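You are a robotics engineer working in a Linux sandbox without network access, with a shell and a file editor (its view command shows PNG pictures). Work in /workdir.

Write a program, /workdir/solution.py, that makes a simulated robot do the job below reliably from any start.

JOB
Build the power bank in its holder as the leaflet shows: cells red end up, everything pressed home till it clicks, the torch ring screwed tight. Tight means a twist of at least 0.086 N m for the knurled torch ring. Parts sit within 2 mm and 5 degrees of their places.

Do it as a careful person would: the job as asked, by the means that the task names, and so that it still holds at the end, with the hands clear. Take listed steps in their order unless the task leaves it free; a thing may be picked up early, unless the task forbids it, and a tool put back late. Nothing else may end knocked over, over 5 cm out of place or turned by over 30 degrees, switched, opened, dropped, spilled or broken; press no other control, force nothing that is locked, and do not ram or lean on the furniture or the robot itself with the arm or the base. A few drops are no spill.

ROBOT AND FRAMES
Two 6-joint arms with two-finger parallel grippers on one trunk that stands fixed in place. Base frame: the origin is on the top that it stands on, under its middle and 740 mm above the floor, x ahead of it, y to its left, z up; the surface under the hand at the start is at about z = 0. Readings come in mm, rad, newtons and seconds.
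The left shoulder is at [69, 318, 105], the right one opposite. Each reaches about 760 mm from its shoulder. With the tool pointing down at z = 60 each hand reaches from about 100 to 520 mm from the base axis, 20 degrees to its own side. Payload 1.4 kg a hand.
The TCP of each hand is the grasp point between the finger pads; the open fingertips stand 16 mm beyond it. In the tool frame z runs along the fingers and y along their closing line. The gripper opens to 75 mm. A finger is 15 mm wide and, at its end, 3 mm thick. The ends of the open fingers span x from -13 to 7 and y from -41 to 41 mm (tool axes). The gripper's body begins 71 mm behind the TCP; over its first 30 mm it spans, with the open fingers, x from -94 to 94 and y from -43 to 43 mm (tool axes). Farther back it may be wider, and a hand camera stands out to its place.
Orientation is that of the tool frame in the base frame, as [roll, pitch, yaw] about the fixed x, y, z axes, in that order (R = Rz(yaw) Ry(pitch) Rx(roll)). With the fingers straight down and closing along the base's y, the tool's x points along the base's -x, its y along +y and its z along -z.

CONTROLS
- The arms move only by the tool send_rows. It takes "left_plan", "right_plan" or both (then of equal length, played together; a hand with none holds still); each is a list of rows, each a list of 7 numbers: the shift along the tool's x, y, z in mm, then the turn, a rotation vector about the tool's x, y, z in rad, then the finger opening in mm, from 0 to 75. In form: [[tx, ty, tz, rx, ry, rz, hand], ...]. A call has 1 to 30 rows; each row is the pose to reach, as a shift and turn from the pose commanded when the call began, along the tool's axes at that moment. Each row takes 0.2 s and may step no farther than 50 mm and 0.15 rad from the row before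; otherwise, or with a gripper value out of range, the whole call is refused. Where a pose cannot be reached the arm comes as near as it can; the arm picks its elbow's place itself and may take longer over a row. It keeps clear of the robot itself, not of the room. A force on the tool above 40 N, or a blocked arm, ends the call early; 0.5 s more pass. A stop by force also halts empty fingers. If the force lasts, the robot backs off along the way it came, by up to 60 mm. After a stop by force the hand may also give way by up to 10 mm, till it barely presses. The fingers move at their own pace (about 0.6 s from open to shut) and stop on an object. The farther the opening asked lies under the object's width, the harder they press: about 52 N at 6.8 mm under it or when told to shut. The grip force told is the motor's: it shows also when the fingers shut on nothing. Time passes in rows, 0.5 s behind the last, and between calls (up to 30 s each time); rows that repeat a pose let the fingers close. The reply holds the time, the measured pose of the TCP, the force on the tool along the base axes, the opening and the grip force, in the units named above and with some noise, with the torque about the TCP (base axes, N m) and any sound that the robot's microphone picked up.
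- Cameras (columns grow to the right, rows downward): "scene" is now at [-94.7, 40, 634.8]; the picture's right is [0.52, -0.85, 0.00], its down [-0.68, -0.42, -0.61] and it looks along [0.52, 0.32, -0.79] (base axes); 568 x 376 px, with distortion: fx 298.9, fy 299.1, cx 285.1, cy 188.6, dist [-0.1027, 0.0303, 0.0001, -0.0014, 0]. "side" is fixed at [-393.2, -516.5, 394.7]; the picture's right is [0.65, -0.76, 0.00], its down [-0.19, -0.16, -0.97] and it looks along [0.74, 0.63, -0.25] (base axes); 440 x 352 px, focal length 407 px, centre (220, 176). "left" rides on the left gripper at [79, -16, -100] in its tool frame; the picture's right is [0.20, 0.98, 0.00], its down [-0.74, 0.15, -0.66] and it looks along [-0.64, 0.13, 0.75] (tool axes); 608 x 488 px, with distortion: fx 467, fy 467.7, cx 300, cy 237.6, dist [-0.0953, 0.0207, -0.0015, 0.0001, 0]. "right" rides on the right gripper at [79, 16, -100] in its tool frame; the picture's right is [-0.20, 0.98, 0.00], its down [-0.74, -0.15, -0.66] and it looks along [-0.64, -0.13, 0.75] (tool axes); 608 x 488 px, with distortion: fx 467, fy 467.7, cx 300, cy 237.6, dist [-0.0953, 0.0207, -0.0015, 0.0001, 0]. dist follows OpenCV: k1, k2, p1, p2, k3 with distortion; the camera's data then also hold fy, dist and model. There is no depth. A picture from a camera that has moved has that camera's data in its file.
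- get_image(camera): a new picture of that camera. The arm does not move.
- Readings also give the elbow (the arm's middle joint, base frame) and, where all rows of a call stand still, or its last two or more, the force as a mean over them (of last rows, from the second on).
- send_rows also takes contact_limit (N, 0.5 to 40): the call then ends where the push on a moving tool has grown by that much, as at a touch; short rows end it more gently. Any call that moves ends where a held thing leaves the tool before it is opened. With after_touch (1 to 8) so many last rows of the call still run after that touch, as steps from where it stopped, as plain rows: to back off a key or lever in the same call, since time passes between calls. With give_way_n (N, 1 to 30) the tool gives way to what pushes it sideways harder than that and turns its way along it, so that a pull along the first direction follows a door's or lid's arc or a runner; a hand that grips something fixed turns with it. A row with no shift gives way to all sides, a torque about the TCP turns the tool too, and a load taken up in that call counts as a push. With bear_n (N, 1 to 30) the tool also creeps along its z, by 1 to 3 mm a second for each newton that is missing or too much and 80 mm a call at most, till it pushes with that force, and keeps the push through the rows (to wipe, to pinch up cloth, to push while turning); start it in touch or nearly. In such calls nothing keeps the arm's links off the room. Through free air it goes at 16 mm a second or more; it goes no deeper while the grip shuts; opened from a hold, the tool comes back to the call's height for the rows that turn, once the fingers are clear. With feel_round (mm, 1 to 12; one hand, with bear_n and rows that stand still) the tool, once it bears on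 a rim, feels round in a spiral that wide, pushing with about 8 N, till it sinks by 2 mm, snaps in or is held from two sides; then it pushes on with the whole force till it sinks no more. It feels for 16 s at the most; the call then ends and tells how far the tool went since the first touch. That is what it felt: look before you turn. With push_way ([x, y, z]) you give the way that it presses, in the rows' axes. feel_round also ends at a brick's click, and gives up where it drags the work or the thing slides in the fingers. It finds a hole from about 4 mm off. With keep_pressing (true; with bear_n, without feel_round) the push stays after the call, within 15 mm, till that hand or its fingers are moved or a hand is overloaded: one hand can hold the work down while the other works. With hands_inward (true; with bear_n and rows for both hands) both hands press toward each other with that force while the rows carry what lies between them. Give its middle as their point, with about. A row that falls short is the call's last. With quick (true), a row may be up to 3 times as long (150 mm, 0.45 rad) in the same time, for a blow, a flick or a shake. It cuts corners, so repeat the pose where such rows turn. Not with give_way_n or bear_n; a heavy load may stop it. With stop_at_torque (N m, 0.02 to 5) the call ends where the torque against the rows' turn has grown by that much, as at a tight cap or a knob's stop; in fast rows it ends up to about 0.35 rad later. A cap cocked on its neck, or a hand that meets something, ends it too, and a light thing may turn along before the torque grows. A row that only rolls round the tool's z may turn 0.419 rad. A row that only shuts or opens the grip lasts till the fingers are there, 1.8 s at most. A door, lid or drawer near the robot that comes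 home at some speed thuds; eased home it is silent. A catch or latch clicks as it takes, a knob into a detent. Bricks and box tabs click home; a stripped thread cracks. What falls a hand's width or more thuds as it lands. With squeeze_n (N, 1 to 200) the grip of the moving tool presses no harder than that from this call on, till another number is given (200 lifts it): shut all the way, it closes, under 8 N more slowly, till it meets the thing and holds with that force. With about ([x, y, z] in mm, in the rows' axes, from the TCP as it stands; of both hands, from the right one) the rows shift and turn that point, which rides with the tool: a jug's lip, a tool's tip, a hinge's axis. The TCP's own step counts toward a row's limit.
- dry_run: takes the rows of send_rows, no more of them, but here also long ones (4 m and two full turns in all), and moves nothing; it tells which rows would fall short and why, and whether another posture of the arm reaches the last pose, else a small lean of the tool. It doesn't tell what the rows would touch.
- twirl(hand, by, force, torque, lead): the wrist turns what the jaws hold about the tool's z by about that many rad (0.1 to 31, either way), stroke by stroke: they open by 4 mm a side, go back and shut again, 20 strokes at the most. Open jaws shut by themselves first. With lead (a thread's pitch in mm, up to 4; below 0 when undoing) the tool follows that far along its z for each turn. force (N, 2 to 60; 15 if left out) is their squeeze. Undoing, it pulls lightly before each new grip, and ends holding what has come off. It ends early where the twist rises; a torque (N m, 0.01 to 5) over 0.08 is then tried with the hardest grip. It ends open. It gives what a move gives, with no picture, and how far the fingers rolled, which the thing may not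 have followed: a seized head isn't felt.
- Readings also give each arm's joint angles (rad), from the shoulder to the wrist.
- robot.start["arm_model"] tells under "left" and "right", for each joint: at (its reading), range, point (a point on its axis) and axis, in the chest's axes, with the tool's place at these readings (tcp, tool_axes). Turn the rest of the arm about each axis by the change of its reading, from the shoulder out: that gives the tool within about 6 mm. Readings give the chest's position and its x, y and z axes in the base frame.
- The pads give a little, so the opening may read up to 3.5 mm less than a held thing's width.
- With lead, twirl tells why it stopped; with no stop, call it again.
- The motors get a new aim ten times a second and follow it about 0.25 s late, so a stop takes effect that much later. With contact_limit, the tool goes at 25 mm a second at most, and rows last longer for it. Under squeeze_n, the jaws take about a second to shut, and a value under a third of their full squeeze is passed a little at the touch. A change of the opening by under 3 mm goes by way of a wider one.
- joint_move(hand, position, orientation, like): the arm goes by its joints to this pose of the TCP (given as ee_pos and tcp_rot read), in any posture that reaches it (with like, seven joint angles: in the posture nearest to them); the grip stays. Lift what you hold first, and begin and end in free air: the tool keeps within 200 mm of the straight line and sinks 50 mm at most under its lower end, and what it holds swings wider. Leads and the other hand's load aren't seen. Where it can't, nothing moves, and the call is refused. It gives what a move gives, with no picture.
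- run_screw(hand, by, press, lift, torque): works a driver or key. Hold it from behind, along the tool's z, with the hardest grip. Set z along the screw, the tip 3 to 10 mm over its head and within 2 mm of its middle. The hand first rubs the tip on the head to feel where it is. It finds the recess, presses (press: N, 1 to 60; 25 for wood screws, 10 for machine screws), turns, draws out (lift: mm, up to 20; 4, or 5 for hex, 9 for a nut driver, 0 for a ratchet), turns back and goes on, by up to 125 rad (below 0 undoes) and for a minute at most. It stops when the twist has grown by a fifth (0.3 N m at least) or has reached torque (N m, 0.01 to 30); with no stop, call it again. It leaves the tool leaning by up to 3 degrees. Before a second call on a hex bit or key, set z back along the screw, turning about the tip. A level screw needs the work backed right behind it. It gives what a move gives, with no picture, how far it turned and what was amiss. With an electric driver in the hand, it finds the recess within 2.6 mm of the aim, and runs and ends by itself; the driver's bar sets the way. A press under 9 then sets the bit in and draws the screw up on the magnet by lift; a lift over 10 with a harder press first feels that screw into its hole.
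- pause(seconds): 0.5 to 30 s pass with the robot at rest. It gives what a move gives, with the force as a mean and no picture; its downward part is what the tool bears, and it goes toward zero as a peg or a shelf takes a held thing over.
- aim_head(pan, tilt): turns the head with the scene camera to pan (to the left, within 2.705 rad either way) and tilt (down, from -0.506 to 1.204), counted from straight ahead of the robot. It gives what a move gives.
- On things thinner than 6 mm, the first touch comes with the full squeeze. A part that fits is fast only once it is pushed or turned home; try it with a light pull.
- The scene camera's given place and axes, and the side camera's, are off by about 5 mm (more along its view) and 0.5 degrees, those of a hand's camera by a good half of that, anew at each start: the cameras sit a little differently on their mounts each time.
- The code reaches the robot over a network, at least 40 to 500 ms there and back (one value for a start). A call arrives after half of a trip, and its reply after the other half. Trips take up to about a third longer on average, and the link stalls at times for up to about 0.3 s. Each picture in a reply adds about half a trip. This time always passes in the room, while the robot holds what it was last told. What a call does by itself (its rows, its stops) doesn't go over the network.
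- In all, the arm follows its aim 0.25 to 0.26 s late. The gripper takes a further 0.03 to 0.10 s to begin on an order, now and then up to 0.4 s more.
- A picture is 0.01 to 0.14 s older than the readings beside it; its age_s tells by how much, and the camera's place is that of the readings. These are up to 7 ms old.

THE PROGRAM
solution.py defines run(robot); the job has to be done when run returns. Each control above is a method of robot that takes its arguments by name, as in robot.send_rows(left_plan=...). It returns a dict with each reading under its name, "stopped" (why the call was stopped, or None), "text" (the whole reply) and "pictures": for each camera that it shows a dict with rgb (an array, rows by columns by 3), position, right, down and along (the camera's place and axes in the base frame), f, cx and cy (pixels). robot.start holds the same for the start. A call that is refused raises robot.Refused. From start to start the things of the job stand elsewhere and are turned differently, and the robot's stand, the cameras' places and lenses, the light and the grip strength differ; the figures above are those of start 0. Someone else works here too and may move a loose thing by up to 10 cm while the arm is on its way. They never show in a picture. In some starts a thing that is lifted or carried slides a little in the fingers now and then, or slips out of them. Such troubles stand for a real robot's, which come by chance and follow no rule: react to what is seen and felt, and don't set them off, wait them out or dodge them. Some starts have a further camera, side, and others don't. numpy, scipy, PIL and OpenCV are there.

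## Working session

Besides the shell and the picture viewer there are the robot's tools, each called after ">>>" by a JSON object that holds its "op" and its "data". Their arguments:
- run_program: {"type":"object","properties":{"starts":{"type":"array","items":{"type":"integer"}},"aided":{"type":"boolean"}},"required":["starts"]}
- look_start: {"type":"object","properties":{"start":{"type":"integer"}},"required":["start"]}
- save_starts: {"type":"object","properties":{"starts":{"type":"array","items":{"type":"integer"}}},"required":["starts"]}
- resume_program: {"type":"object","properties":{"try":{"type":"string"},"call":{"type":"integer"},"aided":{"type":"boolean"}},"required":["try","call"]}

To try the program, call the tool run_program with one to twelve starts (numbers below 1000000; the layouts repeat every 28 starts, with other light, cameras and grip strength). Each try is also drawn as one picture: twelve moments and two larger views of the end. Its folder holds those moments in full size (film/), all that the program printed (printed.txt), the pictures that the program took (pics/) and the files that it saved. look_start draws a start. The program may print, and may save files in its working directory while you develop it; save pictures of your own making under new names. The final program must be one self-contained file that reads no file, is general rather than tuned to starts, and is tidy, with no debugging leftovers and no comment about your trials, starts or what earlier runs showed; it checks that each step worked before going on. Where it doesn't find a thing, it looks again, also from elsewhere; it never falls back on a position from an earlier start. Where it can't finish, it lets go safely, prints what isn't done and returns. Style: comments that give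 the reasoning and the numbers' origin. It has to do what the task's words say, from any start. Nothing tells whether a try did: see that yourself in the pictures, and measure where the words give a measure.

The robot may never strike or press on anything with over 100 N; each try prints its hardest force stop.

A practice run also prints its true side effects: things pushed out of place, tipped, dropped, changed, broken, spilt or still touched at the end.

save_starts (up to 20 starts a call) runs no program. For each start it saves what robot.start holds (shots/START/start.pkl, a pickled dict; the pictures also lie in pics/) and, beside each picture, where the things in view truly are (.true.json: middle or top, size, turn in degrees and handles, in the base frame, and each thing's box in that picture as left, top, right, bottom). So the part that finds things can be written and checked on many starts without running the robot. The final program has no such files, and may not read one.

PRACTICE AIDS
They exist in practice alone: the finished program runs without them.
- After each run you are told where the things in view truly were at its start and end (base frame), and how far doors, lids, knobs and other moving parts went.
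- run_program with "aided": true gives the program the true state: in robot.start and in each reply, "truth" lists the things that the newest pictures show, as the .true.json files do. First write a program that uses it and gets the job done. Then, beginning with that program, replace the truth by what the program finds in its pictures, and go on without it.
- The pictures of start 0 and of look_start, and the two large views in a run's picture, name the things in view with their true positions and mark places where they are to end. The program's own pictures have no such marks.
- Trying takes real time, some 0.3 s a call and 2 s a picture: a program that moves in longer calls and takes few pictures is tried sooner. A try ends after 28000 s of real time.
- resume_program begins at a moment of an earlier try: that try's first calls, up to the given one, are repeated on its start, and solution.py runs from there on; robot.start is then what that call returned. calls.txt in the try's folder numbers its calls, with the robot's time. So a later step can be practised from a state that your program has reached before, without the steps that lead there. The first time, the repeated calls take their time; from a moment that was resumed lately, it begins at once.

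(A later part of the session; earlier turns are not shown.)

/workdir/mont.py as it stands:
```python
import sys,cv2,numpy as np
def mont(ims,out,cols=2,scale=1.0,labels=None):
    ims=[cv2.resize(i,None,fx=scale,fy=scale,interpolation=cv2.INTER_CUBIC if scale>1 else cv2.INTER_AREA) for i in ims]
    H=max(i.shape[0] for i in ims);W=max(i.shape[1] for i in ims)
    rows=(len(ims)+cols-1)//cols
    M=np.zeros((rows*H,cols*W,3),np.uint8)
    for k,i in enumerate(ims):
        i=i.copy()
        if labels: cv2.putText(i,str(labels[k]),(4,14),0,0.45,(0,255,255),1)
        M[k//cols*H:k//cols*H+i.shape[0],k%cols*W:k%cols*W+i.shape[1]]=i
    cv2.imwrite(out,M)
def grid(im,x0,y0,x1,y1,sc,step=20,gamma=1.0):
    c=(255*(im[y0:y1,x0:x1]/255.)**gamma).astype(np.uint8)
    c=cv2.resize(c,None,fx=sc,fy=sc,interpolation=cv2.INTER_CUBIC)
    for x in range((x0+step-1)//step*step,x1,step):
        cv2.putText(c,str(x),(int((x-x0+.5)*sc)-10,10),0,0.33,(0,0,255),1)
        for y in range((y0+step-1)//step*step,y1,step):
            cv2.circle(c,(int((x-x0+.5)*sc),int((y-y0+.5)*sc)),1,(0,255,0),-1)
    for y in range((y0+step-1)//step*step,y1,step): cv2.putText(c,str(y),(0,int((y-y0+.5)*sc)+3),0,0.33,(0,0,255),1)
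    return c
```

>>> {"op": "run_program", "data": {"starts": [0,1,5,11,13,14,16,18,20,23,24,26], "aided": true}}

```text
start 0: the program ran to its end; ended at 14 s after 9 calls; force stops 0; side effects: none; picture: runs/007_start0/film.png
truly, at the start (base frame, mm): blue contact plate middle [378.0, 539.0, 13.0], turned -83.0 degrees; red contact plate middle [451.0, 546.0, 13.0], turned -87.0 degrees; torch reflector middle [549.0, 168.0, 5.0], turned 77.0 degrees; grey cell spacer middle [184.0, 348.0, 5.0], turned -113.0 degrees; lithium cell middle [266.0, 230.0, 33.0], turned 7.0 degrees; lithium cell middle [261.0, 136.0, 37.0], turned -43.0 degrees; lithium cell middle [261.0, 96.0, 37.0], turned 4.0 degrees; lithium cell middle [261.0, 56.0, 37.0], turned 51.0 degrees; lithium cell middle [160.0, -40.0, 33.0], turned -10.0 degrees; lithium cell middle [404.0, 355.0, 33.0], turned 62.0 degrees; lithium cell middle [362.0, 174.0, 37.0], turned 68.0 degrees; lithium cell middle [373.0, 136.0, 37.0], turned 115.0 degrees; lithium cell middle [385.0, 97.0, 37.0], turned 162.0 degrees; lithium cell middle [396.0, 59.0, 37.0], turned -151.0 degrees; orange cell spacer middle [156.0, 134.0, 8.0], turned 58.0 degrees; power bank board middle [198.0, 473.0, 7.0], turned 143.0 degrees
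truly, at the end (base frame, mm): blue contact plate middle [378.0, 539.0, 13.0], turned -83.0 degrees; red contact plate middle [451.0, 546.0, 13.0], turned -87.0 degrees; torch reflector middle [549.0, 168.0, 5.0], turned 77.0 degrees; grey cell spacer middle [184.0, 348.0, 5.0], turned -113.0 degrees; lithium cell middle [266.0, 230.0, 33.0], turned 7.0 degrees; lithium cell middle [261.0, 136.0, 37.0], turned -43.0 degrees; lithium cell middle [261.0, 96.0, 37.0], turned 4.0 degrees; lithium cell middle [261.0, 56.0, 37.0], turned 51.0 degrees; lithium cell middle [160.0, -40.0, 33.0], turned -10.0 degrees; lithium cell middle [404.0, 355.0, 33.0], turned 62.0 degrees; lithium cell middle [362.0, 174.0, 37.0], turned 68.0 degrees; lithium cell middle [373.0, 136.0, 37.0], turned 115.0 degrees; lithium cell middle [385.0, 97.0, 37.0], turned 162.0 degrees; lithium cell middle [396.0, 59.0, 37.0], turned -151.0 degrees; orange cell spacer middle [156.0, 134.0, 8.0], turned 58.0 degrees; power bank board middle [198.0, 473.0, 7.0], turned 143.0 degrees
None [] True 2

start 1: the program ran to its end; ended at 15 s after 9 calls; force stops 0; side effects: none; picture: runs/007_start1/film.png
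truly, at the start (base frame, mm): blue contact plate middle [361.0, 130.0, 13.0], turned -88.0 degrees; red contact plate middle [435.0, 130.0, 13.0], turned -92.0 degrees; torch reflector middle [240.0, -418.0, 5.0], turned 93.0 degrees; grey cell spacer middle [158.0, 170.0, 5.0], turned -150.0 degrees; lithium cell middle [192.0, -175.0, 37.0], turned -97.0 degrees; lithium cell middle [187.0, -215.0, 37.0], turned -50.0 degrees; lithium cell middle [183.0, -255.0, 37.0], turned -3.0 degrees; lithium cell middle [178.0, -295.0, 37.0], turned 44.0 degrees; lithium cell middle [345.0, -349.0, 33.0], turned -7.0 degrees; lithium cell middle [367.0, -146.0, 33.0], turned 91.0 degrees; lithium cell middle [255.0, -217.0, 37.0], turned 59.0 degrees; lithium cell middle [261.0, -257.0, 37.0], turned 106.0 degrees; lithium cell middle [267.0, -296.0, 37.0], turned 153.0 degrees; lithium cell middle [273.0, -336.0, 37.0], turned -160.0 degrees; orange cell spacer middle [419.0, -235.0, 8.0], turned -94.0 degrees; power bank board middle [192.0, 29.0, 7.0], turned -39.0 degrees
truly, at the end (base frame, mm): blue contact plate middle [361.0, 130.0, 13.0], turned -88.0 degrees; red contact plate middle [435.0, 130.0, 13.0], turned -92.0 degrees; torch reflector middle [240.0, -418.0, 5.0], turned 93.0 degrees; grey cell spacer middle [158.0, 170.0, 5.0], turned -150.0 degrees; lithium cell middle [192.0, -175.0, 37.0], turned -97.0 degrees; lithium cell middle [187.0, -215.0, 37.0], turned -50.0 degrees; lithium cell middle [183.0, -255.0, 37.0], turned -3.0 degrees; lithium cell middle [178.0, -295.0, 37.0], turned 44.0 degrees; lithium cell middle [345.0, -349.0, 33.0], turned -7.0 degrees; lithium cell middle [367.0, -146.0, 33.0], turned 91.0 degrees; lithium cell middle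 [255.0, -217.0, 37.0], turned 59.0 degrees; lithium cell middle [261.0, -257.0, 37.0], turned 106.0 degrees; lithium cell middle [267.0, -296.0, 37.0], turned 153.0 degrees; lithium cell middle [273.0, -336.0, 37.0], turned -160.0 degrees; orange cell spacer middle [419.0, -235.0, 8.0], turned -94.0 degrees; power bank board middle [192.0, 29.0, 7.0], turned -39.0 degrees
None [] True 2

start 5: the program ran to its end; ended at 12 s after 9 calls; force stops 0; side effects: none; picture: runs/007_start5/film.png
truly, at the start (base frame, mm): blue contact plate middle [362.0, 656.0, 13.0], turned -90.0 degrees; red contact plate middle [436.0, 653.0, 13.0], turned -94.0 degrees; torch reflector middle [406.0, 141.0, 5.0], turned 126.0 degrees; grey cell spacer middle [154.0, 707.0, 5.0], turned -63.0 degrees; lithium cell middle [265.0, 255.0, 37.0], turned -91.0 degrees; lithium cell middle [264.0, 215.0, 37.0], turned -44.0 degrees; lithium cell middle [146.0, 291.0, 33.0], turned -4.0 degrees; lithium cell middle [213.0, 233.0, 33.0], turned 70.0 degrees; lithium cell middle [123.0, 126.0, 33.0], turned 127.0 degrees; lithium cell middle [424.0, 356.0, 33.0], turned -99.0 degrees; lithium cell middle [329.0, 226.0, 37.0], turned 57.0 degrees; lithium cell middle [333.0, 186.0, 37.0], turned 104.0 degrees; lithium cell middle [337.0, 146.0, 37.0], turned 151.0 degrees; lithium cell middle [411.0, 84.0, 33.0], turned -161.0 degrees; orange cell spacer middle [413.0, 245.0, 8.0], turned -86.0 degrees; power bank board middle [519.0, 718.0, 11.0], turned 111.0 degrees
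truly, at the end (base frame, mm): blue contact plate middle [362.0, 656.0, 13.0], turned -90.0 degrees; red contact plate middle [436.0, 653.0, 13.0], turned -94.0 degrees; torch reflector middle [406.0, 141.0, 5.0], turned 126.0 degrees; grey cell spacer middle [154.0, 707.0, 5.0], turned -63.0 degrees; lithium cell middle [265.0, 255.0, 37.0], turned -91.0 degrees; lithium cell middle [264.0, 215.0, 37.0], turned -44.0 degrees; lithium cell middle [146.0, 291.0, 33.0], turned -4.0 degrees; lithium cell middle [213.0, 233.0, 33.0], turned 70.0 degrees; lithium cell middle [123.0, 126.0, 33.0], turned 127.0 degrees; lithium cell middle [424.0, 356.0, 33.0], turned -99.0 degrees; lithium cell middle [329.0, 226.0, 37.0], turned 57.0 degrees; lithium cell middle [333.0, 186.0, 37.0], turned 104.0 degrees; lithium cell middle [337.0, 146.0, 37.0], turned 151.0 degrees; lithium cell middle [411.0, 84.0, 33.0], turned -161.0 degrees; orange cell spacer middle [413.0, 245.0, 8.0], turned -86.0 degrees; power bank board middle [519.0, 718.0, 11.0], turned 111.0 degrees
None [] True 2

start 11: the program ran to its end; ended at 12 s after 9 calls; force stops 0; side effects: none; picture: runs/007_start11/film.png
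truly, at the start (base frame, mm): blue contact plate middle [361.0, 530.0, 13.0], turned -88.0 degrees; red contact plate middle [435.0, 530.0, 13.0], turned -92.0 degrees; torch reflector middle [440.0, -20.0, 5.0], turned 129.0 degrees; grey cell spacer middle [179.0, 549.0, 5.0], turned -155.0 degrees; lithium cell middle [260.0, 195.0, 37.0], turned -90.0 degrees; lithium cell middle [260.0, 155.0, 37.0], turned -43.0 degrees; lithium cell middle [260.0, 115.0, 37.0], turned 4.0 degrees; lithium cell middle [99.0, 106.0, 33.0], turned 93.0 degrees; lithium cell middle [173.0, 19.0, 33.0], turned 171.0 degrees; lithium cell middle [394.0, 330.0, 33.0], turned -81.0 degrees; lithium cell middle [409.0, 136.0, 33.0], turned -1.0 degrees; lithium cell middle [314.0, 104.0, 37.0], turned 101.0 degrees; lithium cell middle [316.0, 64.0, 37.0], turned 148.0 degrees; lithium cell middle [390.0, 54.0, 33.0], turned 37.0 degrees; orange cell spacer middle [197.0, 315.0, 8.0], turned 27.0 degrees; power bank board middle [505.0, 596.0, 11.0], turned 84.0 degrees
truly, at the end (base frame, mm): blue contact plate middle [361.0, 530.0, 13.0], turned -88.0 degrees; red contact plate middle [435.0, 530.0, 13.0], turned -92.0 degrees; torch reflector middle [440.0, -20.0, 5.0], turned 129.0 degrees; grey cell spacer middle [179.0, 549.0, 5.0], turned -155.0 degrees; lithium cell middle [260.0, 195.0, 37.0], turned -90.0 degrees; lithium cell middle [260.0, 155.0, 37.0], turned -43.0 degrees; lithium cell middle [260.0, 115.0, 37.0], turned 4.0 degrees; lithium cell middle [99.0, 106.0, 33.0], turned 93.0 degrees; lithium cell middle [173.0, 19.0, 33.0], turned 171.0 degrees; lithium cell middle [394.0, 330.0, 33.0], turned -81.0 degrees; lithium cell middle [409.0, 136.0, 33.0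], turned -1.0 degrees; lithium cell middle [314.0, 104.0, 37.0], turned 101.0 degrees; lithium cell middle [316.0, 64.0, 37.0], turned 148.0 degrees; lithium cell middle [390.0, 54.0, 33.0], turned 37.0 degrees; orange cell spacer middle [197.0, 315.0, 8.0], turned 27.0 degrees; power bank board middle [505.0, 596.0, 11.0], turned 84.0 degrees
None [] True 2

start 13: the program ran to its end; ended at 15 s after 9 calls; force stops 0; side effects: none; picture: runs/007_start13/film.png
truly, at the start (base frame, mm): blue contact plate middle [317.0, 662.0, 13.0], turned -98.0 degrees; red contact plate middle [390.0, 649.0, 13.0], turned -102.0 degrees; torch reflector middle [139.0, 318.0, 5.0], turned -35.0 degrees; grey cell spacer middle [171.0, 622.0, 5.0], turned -135.0 degrees; lithium cell middle [278.0, 345.0, 33.0], turned -162.0 degrees; lithium cell middle [232.0, 225.0, 37.0], turned -48.0 degrees; lithium cell middle [228.0, 185.0, 37.0], turned -1.0 degrees; lithium cell middle [224.0, 145.0, 37.0], turned 46.0 degrees; lithium cell middle [421.0, 82.0, 33.0], turned 54.0 degrees; lithium cell middle [395.0, 490.0, 33.0], turned 36.0 degrees; lithium cell middle [412.0, 338.0, 33.0], turned 97.0 degrees; lithium cell middle [315.0, 213.0, 37.0], turned 107.0 degrees; lithium cell middle [321.0, 173.0, 37.0], turned 154.0 degrees; lithium cell middle [327.0, 133.0, 37.0], turned -159.0 degrees; orange cell spacer middle [416.0, 185.0, 8.0], turned 124.0 degrees; power bank board middle [166.0, 401.0, 7.0], turned -33.0 degrees
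truly, at the end (base frame, mm): blue contact plate middle [317.0, 662.0, 13.0], turned -98.0 degrees; red contact plate middle [390.0, 649.0, 13.0], turned -102.0 degrees; torch reflector middle [139.0, 318.0, 5.0], turned -35.0 degrees; grey cell spacer middle [171.0, 622.0, 5.0], turned -135.0 degrees; lithium cell middle [278.0, 345.0, 33.0], turned -162.0 degrees; lithium cell middle [232.0, 225.0, 37.0], turned -48.0 degrees; lithium cell middle [228.0, 185.0, 37.0], turned -1.0 degrees; lithium cell middle [224.0, 145.0, 37.0], turned 46.0 degrees; lithium cell middle [421.0, 82.0, 33.0], turned 54.0 degrees; lithium cell middle [395.0, 490.0, 33.0], turned 36.0 degrees; lithium cell middle [412.0, 338.0, 33.0], turned 97.0 degrees; lithium cell middle [315.0, 213.0, 37.0], turned 107.0 degrees; lithium cell middle [321.0, 173.0, 37.0], turned 154.0 degrees; lithium cell middle [327.0, 133.0, 37.0], turned -159.0 degrees; orange cell spacer middle [416.0, 185.0, 8.0], turned 124.0 degrees; power bank board middle [166.0, 401.0, 7.0], turned -33.0 degrees
None [] True 2

start 14: the program ran to its end; ended at 13 s after 9 calls; force stops 0; side effects: none; picture: runs/007_start14/film.png
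truly, at the start (base frame, mm): blue contact plate middle [293.0, 569.0, 13.0], turned -82.0 degrees; red contact plate middle [367.0, 576.0, 13.0], turned -86.0 degrees; torch reflector middle [205.0, 258.0, 5.0], turned -45.0 degrees; grey cell spacer middle [174.0, 523.0, 5.0], turned -127.0 degrees; lithium cell middle [277.0, 157.0, 37.0], turned -96.0 degrees; lithium cell middle [272.0, 117.0, 37.0], turned -49.0 degrees; lithium cell middle [268.0, 77.0, 37.0], turned -2.0 degrees; lithium cell middle [263.0, 37.0, 37.0], turned 45.0 degrees; lithium cell middle [75.0, 104.0, 33.0], turned -57.0 degrees; lithium cell middle [416.0, 200.0, 33.0], turned -6.0 degrees; lithium cell middle [394.0, 91.0, 33.0], turned -38.0 degrees; lithium cell middle [337.0, 114.0, 37.0], turned 93.0 degrees; lithium cell middle [333.0, 74.0, 37.0], turned 140.0 degrees; lithium cell middle [467.0, -47.0, 33.0], turned -16.0 degrees; orange cell spacer middle [619.0, 35.0, 8.0], turned 95.0 degrees; power bank board middle [411.0, 290.0, 7.0], turned -100.0 degrees
truly, at the end (base frame, mm): blue contact plate middle [293.0, 569.0, 13.0], turned -82.0 degrees; red contact plate middle [367.0, 576.0, 13.0], turned -86.0 degrees; torch reflector middle [205.0, 258.0, 5.0], turned -45.0 degrees; grey cell spacer middle [174.0, 523.0, 5.0], turned -127.0 degrees; lithium cell middle [277.0, 157.0, 37.0], turned -96.0 degrees; lithium cell middle [272.0, 117.0, 37.0], turned -49.0 degrees; lithium cell middle [268.0, 77.0, 37.0], turned -2.0 degrees; lithium cell middle [263.0, 37.0, 37.0], turned 45.0 degrees; lithium cell middle [75.0, 104.0, 33.0], turned -57.0 degrees; lithium cell middle [416.0, 200.0, 33.0], turned -6.0 degrees; lithium cell middle [394.0, 91.0, 33.0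], turned -38.0 degrees; lithium cell middle [337.0, 114.0, 37.0], turned 93.0 degrees; lithium cell middle [333.0, 74.0, 37.0], turned 140.0 degrees; lithium cell middle [467.0, -47.0, 33.0], turned -16.0 degrees; orange cell spacer middle [619.0, 35.0, 8.0], turned 95.0 degrees; power bank board middle [411.0, 290.0, 7.0], turned -100.0 degrees
None [] True 2

start 16: the program ran to its end; ended at 12 s after 9 calls; force stops 0; side effects: none; picture: runs/007_start16/film.png
truly, at the start (base frame, mm): blue contact plate middle [270.0, 548.0, 13.0], turned -73.0 degrees; red contact plate middle [341.0, 567.0, 13.0], turned -77.0 degrees; torch reflector middle [171.0, -20.0, 5.0], turned -139.0 degrees; grey cell spacer middle [112.0, 477.0, 5.0], turned 76.0 degrees; lithium cell middle [171.0, 207.0, 37.0], turned -89.0 degrees; lithium cell middle [172.0, 167.0, 37.0], turned -42.0 degrees; lithium cell middle [-12.0, 219.0, 33.0], turned 110.0 degrees; lithium cell middle [28.0, 120.0, 33.0], turned -179.0 degrees; lithium cell middle [73.0, 81.0, 33.0], turned -113.0 degrees; lithium cell middle [434.0, 346.0, 33.0], turned 32.0 degrees; lithium cell middle [255.0, 107.0, 37.0], turned 44.0 degrees; lithium cell middle [250.0, 67.0, 37.0], turned 91.0 degrees; lithium cell middle [246.0, 27.0, 37.0], turned 138.0 degrees; lithium cell middle [471.0, 78.0, 33.0], turned 37.0 degrees; orange cell spacer middle [337.0, 195.0, 8.0], turned -97.0 degrees; power bank board middle [451.0, 661.0, 8.0], turned -43.0 degrees
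truly, at the end (base frame, mm): blue contact plate middle [270.0, 548.0, 13.0], turned -73.0 degrees; red contact plate middle [341.0, 567.0, 13.0], turned -77.0 degrees; torch reflector middle [171.0, -20.0, 5.0], turned -139.0 degrees; grey cell spacer middle [112.0, 477.0, 5.0], turned 76.0 degrees; lithium cell middle [171.0, 207.0, 37.0], turned -89.0 degrees; lithium cell middle [172.0, 167.0, 37.0], turned -42.0 degrees; lithium cell middle [-12.0, 219.0, 33.0], turned 110.0 degrees; lithium cell middle [28.0, 120.0, 33.0], turned -179.0 degrees; lithium cell middle [73.0, 81.0, 33.0], turned -113.0 degrees; lithium cell middle [434.0, 346.0, 33.0], turned 32.0 degrees; lithium cell middle [255.0, 107.0, 37.0], turned 44.0 degrees; lithium cell middle [250.0, 67.0, 37.0], turned 91.0 degrees; lithium cell middle [246.0, 27.0, 37.0], turned 138.0 degrees; lithium cell middle [471.0, 78.0, 33.0], turned 37.0 degrees; orange cell spacer middle [337.0, 195.0, 8.0], turned -97.0 degrees; power bank board middle [451.0, 661.0, 8.0], turned -43.0 degrees
None [] True 2

start 18: the program ran to its end; ended at 12 s after 9 calls; force stops 0; side effects: none; picture: runs/007_start18/film.png
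truly, at the start (base frame, mm): blue contact plate middle [307.0, 226.0, 13.0], turned -122.0 degrees; red contact plate middle [369.0, 185.0, 13.0], turned -126.0 degrees; torch reflector middle [163.0, -415.0, 5.0], turned -138.0 degrees; grey cell spacer middle [208.0, -37.0, 5.0], turned -16.0 degrees; lithium cell middle [278.0, -201.0, 37.0], turned -91.0 degrees; lithium cell middle [277.0, -241.0, 37.0], turned -44.0 degrees; lithium cell middle [277.0, -281.0, 37.0], turned 3.0 degrees; lithium cell middle [276.0, -321.0, 37.0], turned 50.0 degrees; lithium cell middle [212.0, -359.0, 33.0], turned -1.0 degrees; lithium cell middle [545.0, -155.0, 33.0], turned 12.0 degrees; lithium cell middle [389.0, -211.0, 37.0], turned 29.0 degrees; lithium cell middle [374.0, -248.0, 37.0], turned 76.0 degrees; lithium cell middle [359.0, -286.0, 37.0], turned 123.0 degrees; lithium cell middle [344.0, -323.0, 37.0], turned 170.0 degrees; orange cell spacer middle [133.0, -184.0, 8.0], turned 79.0 degrees; power bank board middle [430.0, 143.0, 16.0], turned -122.0 degrees
truly, at the end (base frame, mm): blue contact plate middle [307.0, 226.0, 13.0], turned -122.0 degrees; red contact plate middle [369.0, 185.0, 13.0], turned -126.0 degrees; torch reflector middle [163.0, -415.0, 5.0], turned -138.0 degrees; grey cell spacer middle [208.0, -37.0, 5.0], turned -16.0 degrees; lithium cell middle [278.0, -201.0, 37.0], turned -91.0 degrees; lithium cell middle [277.0, -241.0, 37.0], turned -44.0 degrees; lithium cell middle [277.0, -281.0, 37.0], turned 3.0 degrees; lithium cell middle [276.0, -321.0, 37.0], turned 50.0 degrees; lithium cell middle [212.0, -359.0, 33.0], turned -1.0 degrees; lithium cell middle [545.0, -155.0, 33.0], turned 12.0 degrees; lithium cell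 middle [389.0, -211.0, 37.0], turned 29.0 degrees; lithium cell middle [374.0, -248.0, 37.0], turned 76.0 degrees; lithium cell middle [359.0, -286.0, 37.0], turned 123.0 degrees; lithium cell middle [344.0, -323.0, 37.0], turned 170.0 degrees; orange cell spacer middle [133.0, -184.0, 8.0], turned 79.0 degrees; power bank board middle [430.0, 143.0, 16.0], turned -122.0 degrees
None [] True 2

start 20: the program ran to its end; ended at 12 s after 9 calls; force stops 0; side effects: none; picture: runs/007_start20/film.png
truly, at the start (base frame, mm): blue contact plate middle [347.0, 116.0, 13.0], turned -74.0 degrees; red contact plate middle [419.0, 135.0, 13.0], turned -78.0 degrees; torch reflector middle [442.0, -296.0, 5.0], turned 102.0 degrees; grey cell spacer middle [179.0, 179.0, 5.0], turned 123.0 degrees; lithium cell middle [252.0, -216.0, 37.0], turned -121.0 degrees; lithium cell middle [231.0, -250.0, 37.0], turned -74.0 degrees; lithium cell middle [210.0, -284.0, 37.0], turned -27.0 degrees; lithium cell middle [189.0, -318.0, 37.0], turned 20.0 degrees; lithium cell middle [311.0, -421.0, 33.0], turned -59.0 degrees; lithium cell middle [374.0, -231.0, 37.0], turned -2.0 degrees; lithium cell middle [516.0, -148.0, 33.0], turned 119.0 degrees; lithium cell middle [365.0, -310.0, 37.0], turned 92.0 degrees; lithium cell middle [360.0, -350.0, 37.0], turned 139.0 degrees; lithium cell middle [356.0, -390.0, 37.0], turned -174.0 degrees; orange cell spacer middle [177.0, 29.0, 8.0], turned 126.0 degrees; power bank board middle [512.0, 117.0, 10.0], turned -165.0 degrees
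truly, at the end (base frame, mm): blue contact plate middle [347.0, 116.0, 13.0], turned -74.0 degrees; red contact plate middle [419.0, 135.0, 13.0], turned -78.0 degrees; torch reflector middle [442.0, -296.0, 5.0], turned 102.0 degrees; grey cell spacer middle [179.0, 179.0, 5.0], turned 123.0 degrees; lithium cell middle [252.0, -216.0, 37.0], turned -121.0 degrees; lithium cell middle [231.0, -250.0, 37.0], turned -74.0 degrees; lithium cell middle [210.0, -284.0, 37.0], turned -27.0 degrees; lithium cell middle [189.0, -318.0, 37.0], turned 20.0 degrees; lithium cell middle [311.0, -421.0, 33.0], turned -59.0 degrees; lithium cell middle [374.0, -231.0, 37.0], turned -2.0 degrees; lithium cell middle [516.0, -148.0, 33.0], turned 119.0 degrees; lithium cell middle [365.0, -310.0, 37.0], turned 92.0 degrees; lithium cell middle [360.0, -350.0, 37.0], turned 139.0 degrees; lithium cell middle [356.0, -390.0, 37.0], turned -174.0 degrees; orange cell spacer middle [177.0, 29.0, 8.0], turned 126.0 degrees; power bank board middle [512.0, 117.0, 10.0], turned -165.0 degrees
None [] True 2

start 23: the program ran to its end; ended at 13 s after 9 calls; force stops 0; side effects: none; picture: runs/007_start23/film.png
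truly, at the start (base frame, mm): blue contact plate middle [318.0, 231.0, 13.0], turned -85.0 degrees; red contact plate middle [392.0, 234.0, 13.0], turned -89.0 degrees; torch reflector middle [582.0, -287.0, 5.0], turned -154.0 degrees; grey cell spacer middle [212.0, 244.0, 5.0], turned -61.0 degrees; lithium cell middle [192.0, 7.0, 37.0], turned -122.0 degrees; lithium cell middle [171.0, -27.0, 37.0], turned -75.0 degrees; lithium cell middle [150.0, -61.0, 37.0], turned -28.0 degrees; lithium cell middle [129.0, -95.0, 37.0], turned 19.0 degrees; lithium cell middle [251.0, -206.0, 33.0], turned 41.0 degrees; lithium cell middle [472.0, -5.0, 33.0], turned -17.0 degrees; lithium cell middle [500.0, -160.0, 33.0], turned -80.0 degrees; lithium cell middle [347.0, -147.0, 37.0], turned 98.0 degrees; lithium cell middle [347.0, -187.0, 37.0], turned 145.0 degrees; lithium cell middle [426.0, -273.0, 33.0], turned -133.0 degrees; orange cell spacer middle [222.0, 114.0, 8.0], turned 104.0 degrees; power bank board middle [474.0, 294.0, 12.0], turned -34.0 degrees
truly, at the end (base frame, mm): blue contact plate middle [318.0, 231.0, 13.0], turned -85.0 degrees; red contact plate middle [392.0, 234.0, 13.0], turned -89.0 degrees; torch reflector middle [582.0, -287.0, 5.0], turned -154.0 degrees; grey cell spacer middle [212.0, 244.0, 5.0], turned -61.0 degrees; lithium cell middle [192.0, 7.0, 37.0], turned -122.0 degrees; lithium cell middle [171.0, -27.0, 37.0], turned -75.0 degrees; lithium cell middle [150.0, -61.0, 37.0], turned -28.0 degrees; lithium cell middle [129.0, -95.0, 37.0], turned 19.0 degrees; lithium cell middle [251.0, -206.0, 33.0], turned 41.0 degrees; lithium cell middle [472.0, -5.0, 33.0], turned -17.0 degrees; lithium cell middle [500.0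, -160.0, 33.0], turned -80.0 degrees; lithium cell middle [347.0, -147.0, 37.0], turned 98.0 degrees; lithium cell middle [347.0, -187.0, 37.0], turned 145.0 degrees; lithium cell middle [426.0, -273.0, 33.0], turned -133.0 degrees; orange cell spacer middle [222.0, 114.0, 8.0], turned 104.0 degrees; power bank board middle [474.0, 294.0, 12.0], turned -34.0 degrees
None [] True 2

start 24: the program ran to its end; ended at 12 s after 9 calls; force stops 0; side effects: none; picture: runs/007_start24/film.png
truly, at the start (base frame, mm): blue contact plate middle [370.0, 596.0, 13.0], turned -90.0 degrees; red contact plate middle [444.0, 594.0, 13.0], turned -94.0 degrees; torch reflector middle [167.0, 348.0, 5.0], turned -124.0 degrees; grey cell spacer middle [154.0, 518.0, 5.0], turned 5.0 degrees; lithium cell middle [244.0, 415.0, 37.0], turned -86.0 degrees; lithium cell middle [246.0, 375.0, 37.0], turned -39.0 degrees; lithium cell middle [249.0, 335.0, 37.0], turned 8.0 degrees; lithium cell middle [251.0, 295.0, 37.0], turned 55.0 degrees; lithium cell middle [126.0, 207.0, 33.0], turned 120.0 degrees; lithium cell middle [449.0, 442.0, 33.0], turned -141.0 degrees; lithium cell middle [537.0, 240.0, 33.0], turned 28.0 degrees; lithium cell middle [324.0, 203.0, 37.0], turned 101.0 degrees; lithium cell middle [326.0, 163.0, 37.0], turned 148.0 degrees; lithium cell middle [328.0, 123.0, 37.0], turned -165.0 degrees; orange cell spacer middle [415.0, 310.0, 8.0], turned -78.0 degrees; power bank board middle [190.0, 532.0, 15.0], turned -45.0 degrees
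truly, at the end (base frame, mm): blue contact plate middle [370.0, 596.0, 13.0], turned -90.0 degrees; red contact plate middle [444.0, 594.0, 13.0], turned -94.0 degrees; torch reflector middle [167.0, 348.0, 5.0], turned -124.0 degrees; grey cell spacer middle [154.0, 518.0, 5.0], turned 5.0 degrees; lithium cell middle [244.0, 415.0, 37.0], turned -86.0 degrees; lithium cell middle [246.0, 375.0, 37.0], turned -39.0 degrees; lithium cell middle [249.0, 335.0, 37.0], turned 8.0 degrees; lithium cell middle [251.0, 295.0, 37.0], turned 55.0 degrees; lithium cell middle [126.0, 207.0, 33.0], turned 120.0 degrees; lithium cell middle [449.0, 442.0, 33.0], turned -141.0 degrees; lithium cell middle [537.0, 240.0, 33.0], turned 28.0 degrees; lithium cell middle [324.0, 203.0, 37.0], turned 101.0 degrees; lithium cell middle [326.0, 163.0, 37.0], turned 148.0 degrees; lithium cell middle [328.0, 123.0, 37.0], turned -165.0 degrees; orange cell spacer middle [415.0, 310.0, 8.0], turned -78.0 degrees; power bank board middle [190.0, 532.0, 15.0], turned -45.0 degrees
None [] True 2

start 26: the program ran to its end; ended at 12 s after 9 calls; force stops 0; side effects: none; picture: runs/007_start26/film.png
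truly, at the start (base frame, mm): blue contact plate middle [313.0, 668.0, 13.0], turned -58.0 degrees; red contact plate middle [377.0, 705.0, 13.0], turned -62.0 degrees; torch reflector middle [589.0, 233.0, 5.0], turned -20.0 degrees; grey cell spacer middle [106.0, 644.0, 5.0], turned -1.0 degrees; lithium cell middle [198.0, 375.0, 37.0], turned -89.0 degrees; lithium cell middle [199.0, 335.0, 37.0], turned -42.0 degrees; lithium cell middle [200.0, 295.0, 37.0], turned 5.0 degrees; lithium cell middle [201.0, 255.0, 37.0], turned 52.0 degrees; lithium cell middle [134.0, 208.0, 33.0], turned 62.0 degrees; lithium cell middle [417.0, 356.0, 33.0], turned -92.0 degrees; lithium cell middle [285.0, 268.0, 37.0], turned 40.0 degrees; lithium cell middle [278.0, 229.0, 37.0], turned 87.0 degrees; lithium cell middle [271.0, 189.0, 37.0], turned 134.0 degrees; lithium cell middle [288.0, 132.0, 33.0], turned -144.0 degrees; orange cell spacer middle [406.0, 242.0, 8.0], turned 156.0 degrees; power bank board middle [471.0, 738.0, 13.0], turned -80.0 degrees
truly, at the end (base frame, mm): blue contact plate middle [313.0, 668.0, 13.0], turned -58.0 degrees; red contact plate middle [377.0, 705.0, 13.0], turned -62.0 degrees; torch reflector middle [589.0, 233.0, 5.0], turned -20.0 degrees; grey cell spacer middle [106.0, 644.0, 5.0], turned -1.0 degrees; lithium cell middle [198.0, 375.0, 37.0], turned -89.0 degrees; lithium cell middle [199.0, 335.0, 37.0], turned -42.0 degrees; lithium cell middle [200.0, 295.0, 37.0], turned 5.0 degrees; lithium cell middle [201.0, 255.0, 37.0], turned 52.0 degrees; lithium cell middle [134.0, 208.0, 33.0], turned 62.0 degrees; lithium cell middle [417.0, 356.0, 33.0], turned -92.0 degrees; lithium cell middle [285.0, 268.0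, 37.0], turned 40.0 degrees; lithium cell middle [278.0, 229.0, 37.0], turned 87.0 degrees; lithium cell middle [271.0, 189.0, 37.0], turned 134.0 degrees; lithium cell middle [288.0, 132.0, 33.0], turned -144.0 degrees; orange cell spacer middle [406.0, 242.0, 8.0], turned 156.0 degrees; power bank board middle [471.0, 738.0, 13.0], turned -80.0 degrees
None [] True 2
```

```bash
cd /workdir; ls runs/007_start0/pics; python3 -c "
from mont import *
import glob
f=[sorted(glob.glob(f'runs/007_start{s}/pics/*scene.png'))[k] for s,k in((13,3),(24,3),(16,3),(18,2))]
mont([cv2.imread(x)[30:340] for x in f],'v/a.png',2,1.6)"
```

```text
000_left.json
000_left.png
000_right.json
000_right.png
000_scene.json
000_scene.png
000_side.json
000_side.png
006_scene.json
006_scene.png
008_scene.json
008_scene.png
010_scene.json
010_scene.png
```

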